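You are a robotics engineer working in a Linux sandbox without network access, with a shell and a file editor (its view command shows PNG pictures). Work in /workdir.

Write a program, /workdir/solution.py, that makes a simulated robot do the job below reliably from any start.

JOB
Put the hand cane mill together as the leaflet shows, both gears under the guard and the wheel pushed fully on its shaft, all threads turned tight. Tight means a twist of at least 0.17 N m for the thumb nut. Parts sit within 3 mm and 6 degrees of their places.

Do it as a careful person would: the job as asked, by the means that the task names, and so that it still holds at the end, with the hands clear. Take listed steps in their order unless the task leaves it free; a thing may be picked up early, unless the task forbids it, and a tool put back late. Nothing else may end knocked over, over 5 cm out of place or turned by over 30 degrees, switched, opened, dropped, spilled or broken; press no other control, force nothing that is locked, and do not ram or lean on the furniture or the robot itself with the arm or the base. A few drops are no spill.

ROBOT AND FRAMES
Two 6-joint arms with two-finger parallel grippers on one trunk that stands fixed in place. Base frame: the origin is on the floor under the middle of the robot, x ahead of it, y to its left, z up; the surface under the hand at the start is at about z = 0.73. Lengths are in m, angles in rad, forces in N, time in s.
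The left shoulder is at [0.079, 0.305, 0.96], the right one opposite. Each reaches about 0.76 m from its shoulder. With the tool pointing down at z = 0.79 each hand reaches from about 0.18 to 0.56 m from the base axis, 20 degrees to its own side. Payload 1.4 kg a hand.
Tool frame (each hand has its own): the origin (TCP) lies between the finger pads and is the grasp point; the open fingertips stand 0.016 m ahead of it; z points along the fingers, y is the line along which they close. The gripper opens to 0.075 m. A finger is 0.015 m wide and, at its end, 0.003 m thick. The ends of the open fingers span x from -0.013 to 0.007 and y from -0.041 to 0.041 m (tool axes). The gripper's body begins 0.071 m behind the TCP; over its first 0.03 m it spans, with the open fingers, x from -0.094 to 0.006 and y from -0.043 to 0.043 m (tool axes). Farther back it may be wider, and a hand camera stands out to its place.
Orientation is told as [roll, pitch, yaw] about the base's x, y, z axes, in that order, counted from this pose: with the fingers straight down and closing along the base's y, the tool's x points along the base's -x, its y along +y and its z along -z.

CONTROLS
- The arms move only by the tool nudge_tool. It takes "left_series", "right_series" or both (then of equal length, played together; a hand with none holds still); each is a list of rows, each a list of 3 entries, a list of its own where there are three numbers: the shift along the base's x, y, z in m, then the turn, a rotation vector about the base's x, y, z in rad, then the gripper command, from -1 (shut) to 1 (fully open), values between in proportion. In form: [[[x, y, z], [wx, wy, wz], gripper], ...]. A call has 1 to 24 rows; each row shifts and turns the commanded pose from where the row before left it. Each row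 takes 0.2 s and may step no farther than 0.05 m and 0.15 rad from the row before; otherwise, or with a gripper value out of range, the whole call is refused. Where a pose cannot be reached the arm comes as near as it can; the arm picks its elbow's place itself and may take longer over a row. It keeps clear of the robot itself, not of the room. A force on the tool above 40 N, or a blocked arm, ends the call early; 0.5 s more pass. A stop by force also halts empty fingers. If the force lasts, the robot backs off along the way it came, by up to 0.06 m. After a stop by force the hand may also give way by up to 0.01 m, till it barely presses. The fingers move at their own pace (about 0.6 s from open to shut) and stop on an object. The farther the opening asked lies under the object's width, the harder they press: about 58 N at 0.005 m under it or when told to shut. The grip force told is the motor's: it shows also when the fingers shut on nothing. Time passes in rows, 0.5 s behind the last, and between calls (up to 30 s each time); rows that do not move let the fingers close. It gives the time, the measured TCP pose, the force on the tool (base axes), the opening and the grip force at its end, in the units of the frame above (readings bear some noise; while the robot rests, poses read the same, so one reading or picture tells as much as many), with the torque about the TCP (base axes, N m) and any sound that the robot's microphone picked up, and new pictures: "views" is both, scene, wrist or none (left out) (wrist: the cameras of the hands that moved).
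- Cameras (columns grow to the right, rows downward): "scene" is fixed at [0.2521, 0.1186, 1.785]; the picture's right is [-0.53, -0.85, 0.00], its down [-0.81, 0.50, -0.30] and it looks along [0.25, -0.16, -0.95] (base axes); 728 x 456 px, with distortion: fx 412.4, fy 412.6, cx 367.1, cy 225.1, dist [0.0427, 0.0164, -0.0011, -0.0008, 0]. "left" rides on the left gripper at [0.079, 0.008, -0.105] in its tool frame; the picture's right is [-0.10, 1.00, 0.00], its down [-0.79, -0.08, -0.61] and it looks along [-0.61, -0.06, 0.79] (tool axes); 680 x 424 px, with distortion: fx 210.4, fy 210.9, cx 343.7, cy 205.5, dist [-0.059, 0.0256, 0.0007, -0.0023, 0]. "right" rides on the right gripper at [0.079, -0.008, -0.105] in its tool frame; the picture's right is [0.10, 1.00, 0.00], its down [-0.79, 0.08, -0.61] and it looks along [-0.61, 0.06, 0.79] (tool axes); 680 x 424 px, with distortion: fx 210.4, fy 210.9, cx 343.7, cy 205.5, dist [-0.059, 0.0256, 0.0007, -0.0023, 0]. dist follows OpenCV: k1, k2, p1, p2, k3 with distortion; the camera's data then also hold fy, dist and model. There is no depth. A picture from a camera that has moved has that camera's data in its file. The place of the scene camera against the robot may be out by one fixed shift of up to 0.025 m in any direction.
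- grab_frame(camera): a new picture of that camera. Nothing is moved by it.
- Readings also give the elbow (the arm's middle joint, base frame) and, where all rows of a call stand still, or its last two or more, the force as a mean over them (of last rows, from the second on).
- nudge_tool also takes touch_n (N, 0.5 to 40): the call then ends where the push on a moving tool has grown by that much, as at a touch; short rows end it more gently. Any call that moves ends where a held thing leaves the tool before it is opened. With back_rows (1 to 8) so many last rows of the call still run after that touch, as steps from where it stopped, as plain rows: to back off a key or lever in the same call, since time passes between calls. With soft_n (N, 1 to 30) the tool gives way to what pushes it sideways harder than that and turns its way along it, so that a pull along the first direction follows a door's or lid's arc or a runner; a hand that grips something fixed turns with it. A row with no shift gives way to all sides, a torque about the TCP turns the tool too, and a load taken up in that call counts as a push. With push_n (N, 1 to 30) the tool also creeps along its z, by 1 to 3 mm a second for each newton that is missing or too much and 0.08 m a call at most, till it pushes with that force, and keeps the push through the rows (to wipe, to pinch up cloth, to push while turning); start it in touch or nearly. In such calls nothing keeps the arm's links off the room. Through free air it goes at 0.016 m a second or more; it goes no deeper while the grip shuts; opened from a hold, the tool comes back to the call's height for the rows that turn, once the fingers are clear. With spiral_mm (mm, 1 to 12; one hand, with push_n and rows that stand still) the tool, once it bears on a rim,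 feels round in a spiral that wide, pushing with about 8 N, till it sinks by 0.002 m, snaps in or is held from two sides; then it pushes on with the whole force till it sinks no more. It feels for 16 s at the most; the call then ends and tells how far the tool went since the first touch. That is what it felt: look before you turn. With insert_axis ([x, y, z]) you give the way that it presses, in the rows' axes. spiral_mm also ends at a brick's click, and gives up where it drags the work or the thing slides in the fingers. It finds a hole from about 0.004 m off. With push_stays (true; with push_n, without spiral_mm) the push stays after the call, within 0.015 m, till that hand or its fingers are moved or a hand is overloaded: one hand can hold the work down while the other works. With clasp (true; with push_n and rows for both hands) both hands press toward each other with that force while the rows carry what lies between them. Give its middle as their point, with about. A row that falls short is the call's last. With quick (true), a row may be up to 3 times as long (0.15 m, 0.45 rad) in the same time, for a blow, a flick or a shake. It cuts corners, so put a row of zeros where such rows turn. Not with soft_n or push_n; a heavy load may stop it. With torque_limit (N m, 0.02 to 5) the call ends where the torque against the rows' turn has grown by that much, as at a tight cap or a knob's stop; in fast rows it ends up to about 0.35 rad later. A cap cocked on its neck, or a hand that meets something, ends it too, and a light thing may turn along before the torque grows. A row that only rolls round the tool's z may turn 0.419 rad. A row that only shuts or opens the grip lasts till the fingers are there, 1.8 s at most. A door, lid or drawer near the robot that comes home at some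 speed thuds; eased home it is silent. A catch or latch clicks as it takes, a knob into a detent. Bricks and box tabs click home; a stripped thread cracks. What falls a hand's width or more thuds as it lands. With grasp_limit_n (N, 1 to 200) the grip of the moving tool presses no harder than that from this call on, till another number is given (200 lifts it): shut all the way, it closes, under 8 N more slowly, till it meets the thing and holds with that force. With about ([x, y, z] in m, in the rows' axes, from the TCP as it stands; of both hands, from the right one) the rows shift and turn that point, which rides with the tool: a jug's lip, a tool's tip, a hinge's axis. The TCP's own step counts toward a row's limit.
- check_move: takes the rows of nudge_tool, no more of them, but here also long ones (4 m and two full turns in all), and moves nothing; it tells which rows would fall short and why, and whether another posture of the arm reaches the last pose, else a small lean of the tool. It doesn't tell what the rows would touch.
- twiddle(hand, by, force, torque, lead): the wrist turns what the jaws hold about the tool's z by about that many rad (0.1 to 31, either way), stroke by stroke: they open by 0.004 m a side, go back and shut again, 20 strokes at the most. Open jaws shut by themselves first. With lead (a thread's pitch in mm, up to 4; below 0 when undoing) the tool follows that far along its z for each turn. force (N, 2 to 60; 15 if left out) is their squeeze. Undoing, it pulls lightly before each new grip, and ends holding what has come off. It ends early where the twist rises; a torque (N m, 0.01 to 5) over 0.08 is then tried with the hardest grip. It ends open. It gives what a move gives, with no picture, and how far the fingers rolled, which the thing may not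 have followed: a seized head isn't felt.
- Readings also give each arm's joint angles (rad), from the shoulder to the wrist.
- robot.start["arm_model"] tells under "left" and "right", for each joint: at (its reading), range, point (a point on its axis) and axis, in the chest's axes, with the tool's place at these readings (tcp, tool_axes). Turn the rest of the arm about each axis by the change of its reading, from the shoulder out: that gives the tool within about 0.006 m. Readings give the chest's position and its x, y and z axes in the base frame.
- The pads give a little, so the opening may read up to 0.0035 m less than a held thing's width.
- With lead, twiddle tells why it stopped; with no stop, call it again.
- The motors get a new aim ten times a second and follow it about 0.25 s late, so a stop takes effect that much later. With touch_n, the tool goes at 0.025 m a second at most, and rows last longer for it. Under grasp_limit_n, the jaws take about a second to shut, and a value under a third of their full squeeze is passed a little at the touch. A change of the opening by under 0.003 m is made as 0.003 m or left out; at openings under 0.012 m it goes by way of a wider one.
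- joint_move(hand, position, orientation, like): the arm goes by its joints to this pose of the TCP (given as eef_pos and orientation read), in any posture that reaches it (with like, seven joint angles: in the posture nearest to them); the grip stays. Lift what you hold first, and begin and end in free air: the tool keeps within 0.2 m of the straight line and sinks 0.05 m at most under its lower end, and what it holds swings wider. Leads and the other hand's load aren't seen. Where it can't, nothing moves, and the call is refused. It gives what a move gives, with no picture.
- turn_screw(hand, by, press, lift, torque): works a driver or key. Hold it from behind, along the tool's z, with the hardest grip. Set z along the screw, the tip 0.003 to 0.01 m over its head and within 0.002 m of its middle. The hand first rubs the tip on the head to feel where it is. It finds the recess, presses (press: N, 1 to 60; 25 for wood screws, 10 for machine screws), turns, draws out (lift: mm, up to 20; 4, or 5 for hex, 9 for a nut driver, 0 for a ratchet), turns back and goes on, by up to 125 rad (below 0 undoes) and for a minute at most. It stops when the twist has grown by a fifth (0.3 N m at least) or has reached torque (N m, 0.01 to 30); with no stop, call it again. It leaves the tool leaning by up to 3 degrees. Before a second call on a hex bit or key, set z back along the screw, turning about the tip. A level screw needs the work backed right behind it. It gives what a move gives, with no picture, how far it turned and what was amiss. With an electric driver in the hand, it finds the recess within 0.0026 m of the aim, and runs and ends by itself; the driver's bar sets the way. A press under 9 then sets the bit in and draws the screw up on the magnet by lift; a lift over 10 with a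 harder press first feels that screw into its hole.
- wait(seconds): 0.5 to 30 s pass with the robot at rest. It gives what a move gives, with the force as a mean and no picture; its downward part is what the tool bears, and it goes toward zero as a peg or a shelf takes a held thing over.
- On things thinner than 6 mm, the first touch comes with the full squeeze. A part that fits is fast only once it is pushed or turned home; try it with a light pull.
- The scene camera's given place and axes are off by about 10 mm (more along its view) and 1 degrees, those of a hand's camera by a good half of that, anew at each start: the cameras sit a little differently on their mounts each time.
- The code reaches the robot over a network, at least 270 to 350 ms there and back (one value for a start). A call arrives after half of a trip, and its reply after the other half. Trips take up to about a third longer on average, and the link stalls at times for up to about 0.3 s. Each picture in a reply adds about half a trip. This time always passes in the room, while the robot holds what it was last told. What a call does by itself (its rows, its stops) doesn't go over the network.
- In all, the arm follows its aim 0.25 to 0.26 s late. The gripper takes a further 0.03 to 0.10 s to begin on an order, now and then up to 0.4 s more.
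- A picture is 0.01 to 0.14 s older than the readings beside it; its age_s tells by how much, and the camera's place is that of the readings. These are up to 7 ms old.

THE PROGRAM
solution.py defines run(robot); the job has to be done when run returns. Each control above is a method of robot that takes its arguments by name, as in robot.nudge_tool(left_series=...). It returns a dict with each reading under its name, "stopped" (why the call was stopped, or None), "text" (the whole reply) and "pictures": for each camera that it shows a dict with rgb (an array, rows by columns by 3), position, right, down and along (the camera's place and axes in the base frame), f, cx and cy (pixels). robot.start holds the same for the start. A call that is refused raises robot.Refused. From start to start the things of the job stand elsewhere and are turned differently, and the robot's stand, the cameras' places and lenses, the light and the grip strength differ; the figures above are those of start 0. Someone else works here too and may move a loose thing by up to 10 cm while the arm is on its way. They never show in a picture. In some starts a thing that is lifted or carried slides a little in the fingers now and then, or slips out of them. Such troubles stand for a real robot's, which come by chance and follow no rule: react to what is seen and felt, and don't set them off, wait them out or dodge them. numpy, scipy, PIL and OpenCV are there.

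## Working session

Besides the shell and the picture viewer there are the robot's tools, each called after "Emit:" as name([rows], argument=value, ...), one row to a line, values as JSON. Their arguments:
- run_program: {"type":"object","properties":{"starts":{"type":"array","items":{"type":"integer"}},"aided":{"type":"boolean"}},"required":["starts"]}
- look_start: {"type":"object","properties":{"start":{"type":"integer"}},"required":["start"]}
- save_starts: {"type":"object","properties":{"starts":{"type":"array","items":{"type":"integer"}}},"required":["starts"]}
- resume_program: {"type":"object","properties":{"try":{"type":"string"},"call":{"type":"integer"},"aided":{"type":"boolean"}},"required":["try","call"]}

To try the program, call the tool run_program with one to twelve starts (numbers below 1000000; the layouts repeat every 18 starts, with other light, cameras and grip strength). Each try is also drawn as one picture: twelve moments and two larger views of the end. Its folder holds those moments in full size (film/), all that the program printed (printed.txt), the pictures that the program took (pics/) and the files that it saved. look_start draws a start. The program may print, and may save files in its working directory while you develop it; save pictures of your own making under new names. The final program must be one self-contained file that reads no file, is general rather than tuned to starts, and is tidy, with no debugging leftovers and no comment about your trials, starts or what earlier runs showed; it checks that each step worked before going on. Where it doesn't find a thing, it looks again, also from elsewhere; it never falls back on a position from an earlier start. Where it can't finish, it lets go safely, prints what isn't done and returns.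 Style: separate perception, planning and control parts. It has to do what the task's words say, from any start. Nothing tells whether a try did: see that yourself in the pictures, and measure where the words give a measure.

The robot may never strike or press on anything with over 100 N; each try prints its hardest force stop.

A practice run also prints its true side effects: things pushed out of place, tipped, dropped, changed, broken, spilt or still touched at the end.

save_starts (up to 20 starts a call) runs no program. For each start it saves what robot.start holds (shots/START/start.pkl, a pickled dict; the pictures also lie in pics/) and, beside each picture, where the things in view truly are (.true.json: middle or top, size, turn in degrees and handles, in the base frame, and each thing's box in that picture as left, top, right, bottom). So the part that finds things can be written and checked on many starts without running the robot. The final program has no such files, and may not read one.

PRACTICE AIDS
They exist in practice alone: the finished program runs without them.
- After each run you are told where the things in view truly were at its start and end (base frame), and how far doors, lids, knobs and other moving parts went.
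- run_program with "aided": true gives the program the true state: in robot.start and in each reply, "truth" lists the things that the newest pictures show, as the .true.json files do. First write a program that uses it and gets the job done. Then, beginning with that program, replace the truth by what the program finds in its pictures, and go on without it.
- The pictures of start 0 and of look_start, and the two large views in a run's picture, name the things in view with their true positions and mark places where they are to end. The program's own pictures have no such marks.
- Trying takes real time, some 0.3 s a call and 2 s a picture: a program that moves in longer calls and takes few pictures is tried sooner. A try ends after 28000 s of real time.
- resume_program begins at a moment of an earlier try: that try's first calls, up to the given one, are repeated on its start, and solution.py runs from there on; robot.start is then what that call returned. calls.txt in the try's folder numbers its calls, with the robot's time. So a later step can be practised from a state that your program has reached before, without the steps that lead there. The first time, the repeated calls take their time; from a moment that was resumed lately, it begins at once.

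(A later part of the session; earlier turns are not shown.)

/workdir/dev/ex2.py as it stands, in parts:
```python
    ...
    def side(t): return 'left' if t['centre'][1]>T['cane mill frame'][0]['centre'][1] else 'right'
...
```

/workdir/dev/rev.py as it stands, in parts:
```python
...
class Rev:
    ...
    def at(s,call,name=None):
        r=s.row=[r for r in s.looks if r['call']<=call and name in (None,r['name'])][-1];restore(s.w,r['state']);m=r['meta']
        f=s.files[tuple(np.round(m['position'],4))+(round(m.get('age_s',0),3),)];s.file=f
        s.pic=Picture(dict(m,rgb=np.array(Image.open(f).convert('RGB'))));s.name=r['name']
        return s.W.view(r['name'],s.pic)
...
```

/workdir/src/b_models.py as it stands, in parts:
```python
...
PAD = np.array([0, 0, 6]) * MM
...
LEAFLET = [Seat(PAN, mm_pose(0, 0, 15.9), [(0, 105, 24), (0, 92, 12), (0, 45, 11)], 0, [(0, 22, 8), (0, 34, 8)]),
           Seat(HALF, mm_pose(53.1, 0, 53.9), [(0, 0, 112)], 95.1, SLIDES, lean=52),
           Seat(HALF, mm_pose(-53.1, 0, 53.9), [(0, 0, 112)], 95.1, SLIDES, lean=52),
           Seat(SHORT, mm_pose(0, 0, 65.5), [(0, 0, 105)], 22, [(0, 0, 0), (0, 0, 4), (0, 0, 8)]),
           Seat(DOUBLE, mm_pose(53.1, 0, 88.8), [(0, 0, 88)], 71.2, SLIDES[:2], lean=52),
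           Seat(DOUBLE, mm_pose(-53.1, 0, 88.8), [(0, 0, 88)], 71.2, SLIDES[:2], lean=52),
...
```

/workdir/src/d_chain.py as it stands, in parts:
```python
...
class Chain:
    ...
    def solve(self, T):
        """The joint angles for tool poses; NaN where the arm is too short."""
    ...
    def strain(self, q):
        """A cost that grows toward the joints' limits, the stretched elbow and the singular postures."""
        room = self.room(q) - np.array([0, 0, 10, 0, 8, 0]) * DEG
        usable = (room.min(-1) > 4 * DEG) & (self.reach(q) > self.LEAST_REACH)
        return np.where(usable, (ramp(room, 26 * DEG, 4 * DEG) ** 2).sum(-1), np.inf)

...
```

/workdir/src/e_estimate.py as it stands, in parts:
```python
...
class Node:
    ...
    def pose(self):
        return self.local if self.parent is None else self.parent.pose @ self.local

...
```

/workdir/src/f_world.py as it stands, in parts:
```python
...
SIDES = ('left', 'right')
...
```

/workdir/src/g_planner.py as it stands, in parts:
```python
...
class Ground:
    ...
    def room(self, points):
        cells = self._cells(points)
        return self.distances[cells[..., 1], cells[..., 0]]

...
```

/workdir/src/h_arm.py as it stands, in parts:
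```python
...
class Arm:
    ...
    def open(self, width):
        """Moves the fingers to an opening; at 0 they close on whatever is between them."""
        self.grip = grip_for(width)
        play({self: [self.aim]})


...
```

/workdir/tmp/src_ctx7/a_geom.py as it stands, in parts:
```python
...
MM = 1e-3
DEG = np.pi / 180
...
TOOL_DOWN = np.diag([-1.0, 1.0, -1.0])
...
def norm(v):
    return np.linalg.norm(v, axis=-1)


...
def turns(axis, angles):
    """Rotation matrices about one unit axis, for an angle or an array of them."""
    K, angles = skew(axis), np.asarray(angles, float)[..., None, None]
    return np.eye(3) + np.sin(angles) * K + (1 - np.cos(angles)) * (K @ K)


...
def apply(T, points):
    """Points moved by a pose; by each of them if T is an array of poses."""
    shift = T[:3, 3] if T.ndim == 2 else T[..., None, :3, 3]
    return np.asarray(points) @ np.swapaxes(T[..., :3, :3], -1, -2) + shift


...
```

```bash
cd /workdir && sed -n 712,830p runs/023_start22/log.txt | grep -v "  > " | cut -c1-200
```

```text
470     -> fit 0.12/28[ 201.8 -117.9  746.7] fit 0.10/26[ 199.9 -116.3  743.3] fit 0.08/48[182.8 -21.  742.3]
470    inspect [306.4 139.6 750. ] 0.1011
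472     look left fra0:62/361 rig2:68/274 jui8:68/156 lon15:56/158 han17:67/232 top16:79/118 hal11:64/38 dou12:9/30L
472    search half_bearing3  [306.4 139.6 750. ] 0.12
472     -> fit 0.42/20[221.8  59.2 750.1] fit 0.38/21[221.   59.4 742.2] fit 0.38/20[220.9  59.8 741.2]
475    look scene lef1:74/276 rig2:69/283 fra0:64/348 lon15:68/79 gea9:49/57 sho7:63/73 top16:75/83 jui8:64/61 han17:73/142 fee10:72/49
475    search half_bearing3  [306.4 139.6 750. ] 0.16
475     -> fit 0.13/25[181.6  54.5 741.8] fit 0.11/24[181.3  45.2 741.1] fit 0.09/23[181.3  49.9 749.5]
475    inspect [181.6  54.5 741.8] 0.1011
477     look right fra0:65/297 jui8:71/188 hal11:43/55
477    search half_bearing3  [181.6  54.5 741.8] 0.12
477     -> fit 0.15/79[307.2 139.1 855.9] fit 0.07/47[212.2  -5.1 747.2] fit 0.08/52[219.8   1.3 746.8]
477    search half_bearing3  [306.4 139.6 750. ] 0.8
477     -> fit 0.59/27[ 473.8 -100.4  747.8] fit 0.55/24[480.4 -94.8 760. ] fit 0.46/24[480.6 -95.8 757.1]
477    inspect [ 473.8 -100.4  747.8] 0.1011
479     look right rig2:80/280 lon15:69/192 han17:67/277 hal13:61/65 thu14:83/34 fee10:67/76
479    search half_bearing3  [ 473.8 -100.4  747.8] 0.12
479     -> fit 0.41/96[474.6 -91.4 765.2] fit 0.42/72[481.3 -81.2 727.2] fit 0.40/51[469.4 -88.6 746.4]
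479    inspect [270.  80. 750.] 0.1011
481     look right fra0:63/391 lef1:68/297 rig2:71/81 jui8:73/180 sho7:64/107 hal11:32/41 han17:69/128 fee10:66/86 gea9:74/137 dou4:58/78 hal5:63/39 thu6:75/32
481    search half_bearing3  [270.  80. 750.] 0.12
481     -> fit 0.18/127[309.1 142.3 856.1] fit 0.07/81[230.8 100.5 751.5] fit 0.06/76[231.3  92.  750.6]
481    inspect [270. 230. 750.] 0.1011
484     look left fra0:65/366 rig2:67/190 jui8:55/48 lef1:66/220 lon15:59/97 han17:67/110 top16:75/66 dou4:51/125 hal11:53/30 hal5:68/109 thu6:81/59 thu14:70/23 sho7:75/54
484    search half_bearing3  [270. 230. 750.] 0.12
484     -> fit 0.12/59[375.9 206.  750.6] fit 0.07/36[379.4 185.3 762.6] fit 0.07/47[379.2 185.5 760.9]
484    inspect [420.  80. 750.] 0.1011
486     look left fra0:58/338 rig2:64/397 lef1:57/91 jui8:80/346 lon15:67/201 han17:68/297 hal11:66/71 sho7:58/36 top16:83/47 hal5:55/20 thu6:78/28
486    search half_bearing3  [420.  80. 750.] 0.12
486     -> fit 0.13/89[304.4 135.5 859.3] fit 0.10/65[526.8  30.  743.8] fit 0.10/68[525.5  37.1 745. ]
486    inspect [420. 230. 750.] 0.1011
488     look left lef1:56/130 fra0:76/231 fee10:71/92 jui8:78/111 rig2:72/72
488    search half_bearing3  [420. 230. 750.] 0.12
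488     -> fit 0.14/74[353.8 227.7 739.8] fit 0.12/82[362.6 219.  742. ] fit 0.08/81[360.8 222.7 751.1]
488    inspect [270. -70. 750.] 0.1011
490     look left fra0:70/282 rig2:68/178 lef1:69/246 jui8:75/66 dou4:68/119 thu14:74/21 gea9:71/51 sho7:66/55
490    search half_bearing3  [270. -70. 750.] 0.12
490     -> fit 0.22/141[303.8 135.1 860. ] fit 0.08/52[177.3 -46.  743.8] fit 0.08/55[177.3 -35.8 743.3]
490    inspect [420. -70. 750.] 0.1011
492     look left rig2:65/376 fra0:69/292 lon15:68/108 lef1:67/301 jui8:74/257 han17:63/109 hal11:39/38 gea9:62/154 hal13:65/79 thu14:77/38
492    search half_bearing3  [420. -70. 750.] 0.12
492     -> fit 0.45/55[ 477.7 -101.8  750.8] fit 0.42/65[ 472.4 -100.6  748.3] fit 0.42/62[468.9 -98.1 757.7]
492    adopt half_bearing3 fit 0.45/55
492    inspect [ 477.7 -101.8  750.8] 0.07543 
496     look right rig2:76/350 lon15:64/276 fra0:57/246 han17:67/285 top16:84/212 jui8:70/42 hal13:62/101 hal3:28/73
496    search half_bearing3  [ 477.7 -101.8  750.8] 0.025
496     -> fit 0.56/86[472.7 -95.1 769.9] fit 0.39/90[472.3 -95.7 748.8] fit 0.38/84[463.5 -94.1 751.5]
496    adopt half_bearing3 fit 0.56/86
496   locate double_bearing12
496    search double_bearing12  [472.6 -95.  750. ] 0.33
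496     -> fit 0.70/102[472.5 -94.7 758.7] fit 0.32/100[474.3 -85.1 744.9] fit 0.26/86[ 473.4 -113.6  758.9]
496    inspect [472.5 -94.7 758.7] 0.1117
498     look right rig2:79/397 fra0:60/170 lon15:70/249 lef1:80/56 han17:74/314 top16:79/185 jui8:76/30 hal13:58/82 hal3:57/85
498    search double_bearing12  [472.5 -94.7 758.7] 0.12
498     -> fit 0.72/87[472.5 -94.6 758.6] fit 0.70/93[472.4 -94.7 758.9] fit 0.34/96[474.1 -92.9 741.5]
498    adopt double_bearing12 fit 0.72/87
498    inspect [472.5 -94.6 758.6] 0.07939 
500     look right rig2:67/407 lon15:64/120 top16:66/70 han17:67/155 dou12:58/120 hal3:62/97 hal13:68/98 fee10:68/112 thu14:79/46 lef1:73/95 fra0:76/116
500    search double_bearing12  [472.8 -95.1 758.8] 0.025
500     -> fit 0.60/107[472.3 -94.8 759.6] fit 0.53/73[477.7 -96.5 753.3] fit 0.44/83[481.4 -97.3 749.4]
500    adopt double_bearing12 fit 0.60/107
500   fetch half_bearing3 half bearing 
500    route L 5.9
500    pick half_bearing3 left w23 g[-0. 12. 12.] z[  0 -50 -87] seat 
501     close_on half_bearing3 left w23 g[-0. 12. 12.] z[  0 -50 -87] seat
505      look left rig2:67/410 lon15:66/159 top16:67/24 han17:54/62 dou12:73/134 hal13:71/119 fee10:69/95 lef1:78/167 thu14:76/63 gea9:59/87 *hal3:68/98
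508      look left rig2:66/396 lon15:70/123 dou12:76/143 han17:62/33 hal13:71/124 fee10:70/94 thu14:78/67 lef1:77/155 gea9:64/69 *hal3:69/98
510      look left rig2:64/364 lon15:70/90 dou12:76/153 hal13:70/123 fee10:69/98 thu14:77/73 lef1:78/140 gea9:59/59 *hal3:68/123
516     look left rig2:67/421 lon15:66/138 top16:66/43 han17:54/50 dou12:26/115 hal13:73/118 fee10:71/94 lef1:76/166 thu14:79/65 gea9:61/102 *hal3:59/107
516   get_free
516   deliver left half bearing 
516    insert left half bearing 
517     MOVED double bearing [472. -93. 794.] [287. 154. 920.] tilt 8
518     MOVED double bearing [287. 154. 920.] [303. 142. 890.] tilt 0
519     look left fra0:67/330 rig2:72/149 jui8:71/166 hal11:37/80 dou12:8/114L hal13:69/51 thu14:75/38 *hal3:64/108
523     _enter left half bearing  
524      !! nudge_tool stopped in row 3 (left hand): the force on the tool passed its limit at 48 N (the readings are from after the stop); the commanded pose is now the measured one [] 
524      TROUBLE _enter a move ended early (stopped in row 3 (left hand): the force on the tool passed its limit at 48 N (the readings are from after the stop); the commanded pose is now the measured 
527     TROUBLE insert a move ended early (stopped in row 3 (left hand): the force on the tool passed its limit at 48 N (the readings are from after the stop); the commanded pose is now the measured o
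527    TROUBLE deliver a move ended early (stopped in row 3 (left hand): the force on the tool passed its limit at 48 N (the readings are from after the stop); the commanded pose is now the measured o
527   recover 
527   get_free
```

```bash
cd /workdir && cat > tmp/v.py <<'EOF'
exec(open('/workdir/dev/rev.py').read())
for run,call in (('023_start17',825),('023_start19',770),('023_start11',800),('023_start13',860),('023_start32',800),('023_start6',800),('023_start21',740)):
    R=Rev(run);R.at(call);W=R.W;w=R.w
    print(run,'frame',W.frame.pose[:3,3]*1e3)
    for seat in LEAFLET[10:11]:
      for h in (0,6,30):
        p=apply(W.frame.pose,np.r_[seat.pose[:2,3],seat.pose[2,3]+(21+h)*MM])
        tools=pose(p+PAD,turns(Z,np.arange(0,360,5)*DEG)@TOOL_DOWN);s=' h%2d'%h
        for arm in w.arms:
            q=arm.chain.solve(tools);k=np.nanargmin(abs(q[:,5])) if np.isfinite(q).any() and np.isfinite(q[:,5]).any() else 0
            s+=' | %s d %.0f strain %.2f room %s'%(arm.side[0],norm((p-arm.chain.mount[:3,3])[:2])*1e3,arm.chain.strain(q).min(),(arm.chain.room(q[k])/DEG).round())
        print(s)
    print('   off',[(W.tools[s].errors[0]/DEG).round(1) for s in SIDES])
EOF
python tmp/v.py; grep -h "twiddle" runs/023_start{11,13,32,6,21}/log.txt | cut -c1-90 | awk '{printf "%s; ", $0} END {print ""}' | sed 's/  */ /g; s/!! twiddle//g; s/\[\] //g; s/the twist at the wrist rose to the torque asked for/TW/g; s/the arm has no room for the strokes/NOROOM/g'
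```

```text
023_start17 frame [345.16  90.75 730.09]
 h 0 | l d 409 strain 0.26 room [142.  69.  30.   5.  86. 115.] | r d 507 strain 2.38 room [126. -57. -57. -57.  85. 115.]
 h 6 | l d 409 strain 0.32 room [142.  69.  29.   4.  86. 115.] | r d 507 strain inf room [127. -57. -57. -57.  85. 115.]
 h30 | l d 409 strain 0.64 room [142.  68.  21.  -2.  86. 115.] | r d 507 strain inf room [127. -57. -57. -57.  85. 115.]
   off [array([ 0.4,  0.3, -0.5, -5.1,  2. , -2.3]), array([-0.6, -0.3,  0.7, -0.8, -2.7,  0.9])]
023_start19 frame [344.21  88.51 730.45]
 h 0 | l d 410 strain 0.01 room [139.  76.  42.  16.  87. 116.] | r d 504 strain inf room [125. -57. -57. -57.  87. 112.]
 h 6 | l d 410 strain 0.03 room [139.  76.  40.  15.  87. 116.] | r d 504 strain inf room [125. -57. -57. -57.  87. 112.]
 h30 | l d 410 strain 0.16 room [139.  76.  35.   9.  87. 116.] | r d 504 strain inf room [125. -57. -57. -57.  87. 112.]
   off [array([ 0.2,  0.2,  0.1,  0.9,  1.2, -3. ]), array([ 0.3, -0. ,  0.7, -1.2,  0.7, -4. ])]
023_start11 frame [344.21  88.47 730.44]
 h 0 | l d 410 strain 0.04 room [138.  74.  37.  14.  85. 115.] | r d 504 strain inf room [126. -57. -57. -57.  88. 116.]
 h 6 | l d 410 strain 0.07 room [138.  74.  36.  12.  85. 115.] | r d 504 strain inf room [126. -57. -57. -57.  88. 116.]
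 h30 | l d 411 strain 0.24 room [138.  74.  30.   6.  85. 115.] | r d 504 strain inf room [126. -57. -57. -57.  88. 116.]
   off [array([-0.6, -0.1,  0.6, -0.1, -2.6,  2.7]), array([ 0.2,  0. ,  0.7, -2.1,  0.1, -3.9])]
023_start13 frame [345.41  91.86 730.45]
 h 0 | l d 409 strain 0.07 room [140.  73.  36.  11.  88. 111.] | r d 508 strain inf room [124. -57. -57. -57.  86. 114.]
 h 6 | l d 409 strain 0.11 room [140.  73.  35.  10.  88. 111.] | r d 508 strain inf room [124. -57. -57. -57.  86. 114.]
 h30 | l d 409 strain 0.31 room [140.  72.  28.   4.  88. 111.] | r d 508 strain inf room [124. -57. -57. -57.  86. 114.]
   off [array([-0.1,  0.1,  0.2, -1.7,  0. ,  5.2]), array([ 0.7, -0. ,  0.7, -1.2,  2.3, -1.5])]
023_start32 frame [345.53  90.03 730.15]
 h 0 | l d 411 strain 0.01 room [140.  77.  42.  17.  85. 117.] | r d 506 strain 1.29 room [124. -57. -57. -57.  87. 115.]
 h 6 | l d 411 strain 0.02 room [140.  77.  41.  15.  85. 117.] | r d 506 strain 1.52 room [124. -57. -57. -57.  87. 115.]
 h30 | l d 411 strain 0.14 room [140.  77.  35.  10.  85. 117.] | r d 506 strain inf room [124. -57. -57. -57.  87. 115.]
   off [array([ 0.6, -0.1,  0.3,  1.3,  3.1, -2.8]), array([ 0.6,  0.1,  0.1,  3.6,  0.8, -1.9])]
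023_start6 frame [343.61 -45.86 730.14]
 h 0 | l d 498 strain inf room [129. -57. -57. -57.  84. 112.] | r d 414 strain 0.07 room [138.  73.  36.  12.  88. 118.]
 h 6 | l d 498 strain inf room [129. -57. -57. -57.  84. 112.] | r d 414 strain 0.10 room [138.  73.  34.  11.  88. 118.]
 h30 | l d 498 strain inf room [129. -57. -57. -57.  84. 112.] | r d 415 strain 0.30 room [138.  72.  28.   5.  88. 118.]
   off [array([ 1.1,  0.6, -0.3, -6.9,  3.7,  5.6]), array([-0.1, -0.2,  0.6, -0.8, -0.4, -0. ])]
023_start21 frame [341.29 -47.39 730.49]
 h 0 | l d 497 strain 1.12 room [124. -57. -57. -57.  87. 116.] | r d 412 strain 0.10 room [139.  72.  34.  10.  88. 115.]
 h 6 | l d 497 strain 1.33 room [124. -57. -57. -57.  87. 116.] | r d 412 strain 0.14 room [139.  72.  33.   9.  88. 115.]
 h30 | l d 497 strain inf room [124. -57. -57. -57.  87. 116.] | r d 412 strain 0.37 room [139.  71.  27.   3.  88. 115.]
   off [array([-0.6,  0.3, -0. ,  2. , -1.5,  0.6]), array([-0.1,  0.2, -0.1, -1.8, -0.3, -2. ])]
797  None 6.999; 808  None 6.999; 818  None 6.999; 829  None 6.999; 839  None 6.999; 847  None 6.999; 858  TW 2.304; 869  TW 3.805; 921  None 6.999; 931  None 6.999; 941  None 6.999; 950  None 6.999; 960  None 6.999; 970  TW 5.794; 981  TW 3.054; 877  None 4.259; 887  None 6.737; 897  None 6.999; 908  None 6.999; 919  None 6.999; 929  NOROOM 5.411; 940  TW 1.588; 949  TW 0.716; 1017  None 6.999; 1028  None 5.899; 1039  None 6.999; 1049  None 6.999; 1060  None 6.999; 1071  None 6.999; 1080  TW 4.067; 1090  TW 1.571; 741  None 6.999; 752  None 6.999; 763  None 6.999; 774  None 6.981; 785  None 6.999; 796  None 6.999; 805  TW 2.374; 815  the grip shut on nothing 2.635; 826  NOROOM 4.206; 837  the grip shut on nothing 2.653; 847  TW 1.763; 905  None 6.999; 916  None 6.999; 926  None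 6.999; 936  None 6.999; 947  None 6.999; 958  TW 4.241; 968  TW 2.478; 700  None 6.999; 711  None 6.999; 720  NOROOM 4.451; 729  NOROOM 4.922; 738  NOROOM 4.416; 747  None 6.999; 756  NOROOM 5.498; 767  the grip shut on nothing 2.635; 777  TW 2.094; 788  TW 2.286; 852  None 6.999; 862  None 6.999; 871  None 6.999; 882  None 6.999; 893  None 6.999; 902  TW 3.578; 911  TW 3.124; 718  None 6.999; 729  None 5.934; 740  None 6.999; 750  None 6.999; 761  None 6.999; 772  None 6.999; 783  TW 2.426; 793  None 4.904; 804  TW 1.833; 857  None 6.999; 867  None 6.999; 878  None 6.999; 888  None 6.999; 898  None 6.999; 907  TW 4.224; 917  TW 2.251; 
```

```bash
cd /workdir && sed -n 1125,1272p runs/023_start19/log.txt | cut -c1-150 | grep -v "look" | awk 'NR%1==0' | grep -B1 -A1 "twiddle" | cut -c1-140; cat src/e_estimate.py | sed -n 60,141p
```

```text
770      > l 5 p [393.6  76.7 902.7] lag [ 7.2 -5.2  5.9] [-0.9 -1.7 -0.1] F [ 1.  -0.2  0.6] w 37.2
771     !! twiddle None [] 5.498
772      > l 1 p [402.5  70.1 901.4] lag [-0.  0. -0.] [0. 0. 0.] F [-1.4  0.8  0. ] w 38.0
--
781      > l 5 p [401.2  71.9 908. ] lag [-0.1 -0.4 -0.4] [ 0.1 -0.1 -0.1] F [ 1.3 -0.8  0.1] w 38.0
782     !! twiddle None [] 4.904
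783      > l 1 p [401.8  68.2 911.7] lag [-0.8  0.3 -1. ] [0.  0.  0.1] F [-0.9  1.3 -0.7] w 38.0
--
792      > l 5 p [402.2  70.9 908.9] lag [-0.9  0.6 -2. ] [0.2 0.1 0. ] F [ 0.  -0.6  1. ] w 38.0
793     !! twiddle None [] 6.999
794      > l 1 p [400.2  72.3 902.2] lag [ 0.1  0.  -0.1] [ 0.  0. -0.] F [ 1.6 -1.1  0.2] w 38.4
--
802      > l 5 p [401.5  72.  905.9] lag [-0.2 -0.5 -0.1] [ 0.  -0.   0.1] F [-1.7  1.  -0.3] w 38.4
803     !! twiddle None [] 6.999
804      > l 1 p [405.7  69.5 910.8] lag [-0.   0.1 -0.1] [ 0.  0. -0.] F [-1.8  0.7 -1.2] w 38.0
--
813      > l 5 p [401.3  71.2 905.6] lag [ 0.1  0.4 -1. ] [ 0.2  0.1 -0.2] F [ 0.9 -1.3  0.5] w 38.0
814     !! twiddle the arm has no room for the strokes [] 1.798
815      > l 1 p [394.8  67.5 906.8] lag [0.5 0.3 0.3] [0.1 0.1 0.1] F [0.6 1.  0.7] w 38.0
--
822      > l 5 p [401.6  71.5 904.2] lag [-0.1 -0.   0. ] [-0.1 -0.   0.8] F [ 1.2 -1.1  0.1] w 38.0
823     !! twiddle the arm has no room for the strokes [] 4.957
824      > l 1 p [398.   69.2 906. ] lag [-0.1 -0.2 -0. ] [-0.1  0.   0. ] F [ 0.5 -1.5  0.3] w 37.6
--
833      > l 5 p [402.   71.4 903.9] lag [-0.5  0.1 -0.4] [-0.   0.1 -0.4] F [-0.9  0.8  0.2] w 37.6
834     !! twiddle the arm has no room for the strokes [] 4.957
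835      > l 1 p [401.9  70.2 904.7] lag [-0.2  0.3  0.3] [0.1 0.1 0.1] F [ 2.5 -1.6  0.7] w 37.6
--
844      > l 5 p [401.6  71.  903.7] lag [-0.2  0.5 -1.1] [ 0.1  0.1 -0. ] F [ 1.8 -1.3  0. ] w 37.6
845     !! twiddle the twist at the wrist rose to the torque asked for [] 2.548
846      > l 1 p [399.8  71.3 900.3] lag [-0.1  0.  -0. ] [ 0.  0. -0.] F [-1.9  1.8 -1.3] w 37.6
--
855      > l 5 p [401.8  71.9 902.5] lag [-0.3 -0.5 -0.4] [ 0.2 -0.2 -0.1] F [ 1.7 -1.   0.1] w 37.6
856     !! twiddle the arm has no room for the strokes [] 1.798
857      > l 1 p [391.7  67.1 903.9] lag [ 0.2 -0.6 -0.2] [0.1 0.2 0. ] F [ 1.4 -0.6  0.5] w 38.0
--
866      > l 5 p [401.6  72.7 901.1] lag [-0.1 -1.2  0.9] [ 0.2 -0.1  0. ] F [ 1.8 -1.7  0.8] w 38.0
867     !! twiddle the arm has no room for the strokes [] 1.815
868      > l 1 p [396.2  67.8 901.6] lag [ 0.1  0.2 -0.1] [0. 0. 0.] F [-0.6  1.4 -0.3] w 38.0
--
877      > l 5 p [401.3  71.5 900.6] lag [ 0.2 -0.   1.4] [-0.1 -0.   0.1] F [ 1.2 -0.5  0.4] w 38.0
878     !! twiddle the grip shut on nothing [] 2.81
879      > l 1 p [416.6  58.3 896.3] lag [ 0.2  0.1 -0. ] [ 0.  0. -0.] F [ 0.3 -1.2 -0.1] w 38.0
--
888      > l 5 p [401.3  70.9 902.2] lag [0.2 0.5 0. ] [-0.1  0.1 -0.1] F [ 2.7 -1.5  0. ] w 38.0
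889     !! twiddle the grip shut on nothing [] 1.134
890      > l 1 p [390.9  57.1 896.5] lag [-0.3 -0.8 -0.3] [-0.1  0.1  0. ] F [-0.5 -0.7  0.1] w 38.0
--
899      > l 5 p [400.6  71.8 901.1] lag [ 0.9 -0.3  1.2] [-0.1  0.2  0. ] F [ 3.8 -2.2 -0.8] w 38.0
900     !! twiddle the twist at the wrist rose to the torque asked for [] 1.274
901      > l 1 p [393.2  74.1 898.2] lag [-0.  0. -0.] [ 0.  0. -0.] F [0.1 0.1 0. ] w 37.2
        size = len(self.estimate.covariance)
        J = np.zeros((6, size)) if self.parent is None else carried(self.local) @ self.parent.gradient()
        J[:, self.rows] += np.eye(6)
        return J

    def absorb(self, step):
        self.local = stepped(self.local, step)

    def loosen(self, covariance):
        self.estimate.fade(self.rows, 1.0, covariance)

    def reset(self, parent, local, covariance):
        self.parent, self.local = parent, local
        self.estimate.fade(self.rows, 0.0, covariance)

    def move_to(self, parent):
        """Hands the node to another parent without moving it."""
        self.local, H = self.estimate.relation(parent, self)
        self.parent, P = parent, self.estimate.covariance
        P[self.rows] = H @ P
        P[:, self.rows] = P @ H.T


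class Tool:
    """A hand's true pose. Each joint is off its reading by an offset, its give, its lash and a passing wobble."""
    DEVIATIONS = np.array([[0.5, 0.45, 0.55, 2.4, 2.4, 2.4], [0.05, 0.04, 0.06, 0.35, 0.35, 0.35],
                           [0.1, 0.2, 0.2, 0.3, 0.3, 0.3], [0.09, 0.07, 0.09, 0.2, 0.2, 0.25]]) * DEG

    def __init__(self, estimate, chain):
        self.estimate, self.chain = estimate, chain
        self.errors = np.zeros((4, 6))
        self.rows = estimate.add(self, np.diag(self.DEVIATIONS.ravel() ** 2))
        self.q, self.load, self.opening = None, 0.0, FULL_OPENING
        outward = turns(Z, np.sign(chain.base[1, 3]) * 32 * DEG)
        self.home = chain.solve(pose(chain.base[:3, 3] * (1, 1, 0) + outward @ (0.25, 0, 0.97), outward @ TOOL_DOWN))

    def follow(self, q, opening):
        """Takes in the joints' readings after a move."""
        if self.q is not None:
            keep = np.exp(-norm(q - self.q) / 0.7)
            self.errors[3] *= keep
            wobble = slice(self.rows.stop - 6, self.rows.stop)
            self.estimate.fade(wobble, keep, np.diag(self.DEVIATIONS[3] ** 2 * (1 - keep ** 2)))
        self.q, self.opening, self.factors = q, opening, self._factors(q)
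        self.absorb(np.zeros(24))

    def _factors(self, q):
        torque = self.chain.gravity(q, self.load)
        return np.array([np.ones(6), torque, np.tanh(torque / 0.05), np.ones(6)])

    def absorb(self, change):
        self.errors = self.errors + change.reshape(4, 6)
        self.chain.adjust(self.errors[0])
        self.posture = self.q + (self.errors * self.factors).sum(0)
        self.pose = self.chain.tool(self.posture)

    def gradient(self):
        J, gauge = np.zeros((6, len(self.estimate.covariance))), self.chain.gauge + self.errors[0]
        J[:, self.rows] = np.tile(self.chain.jacobian(self.posture), 4) * self.factors.ravel()
        J[:3, self.rows][:, :6] -= self.pose[:3, :3].T @ self.chain.tool(gauge)[:3, :3] @ self.chain.jacobian(gauge)[:3]
        return J

    def reading_for(self, posture):
        """What the joints read when the arm truly is in this posture."""
        errors = self.errors * self._factors(posture)
        return posture - errors[:3].sum(0) - errors[3] * np.exp(-norm(posture - self.posture) / 0.7)

    def solids(self, posture=None, opening=None):
        links = self.chain.links(self.posture if posture is None else posture)
        return hand_solids(links[3], opening or self.opening) + [(CAMERA_STALK, links[3])] + list(zip(ARM_LINKS, links))


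class Body(Node):
    """A thing of the job. It is lost while its pose is unknown, and unsure when one picture says that it has slid."""

    def __init__(self, estimate, kind):
        super().__init__(estimate, None, SAME, np.zeros((6, 6)))
        self.kind, self.lost, self.unsure, self.seat = kind, True, False, None

    @property
    def held(self):
        return isinstance(self.parent, Tool)
```

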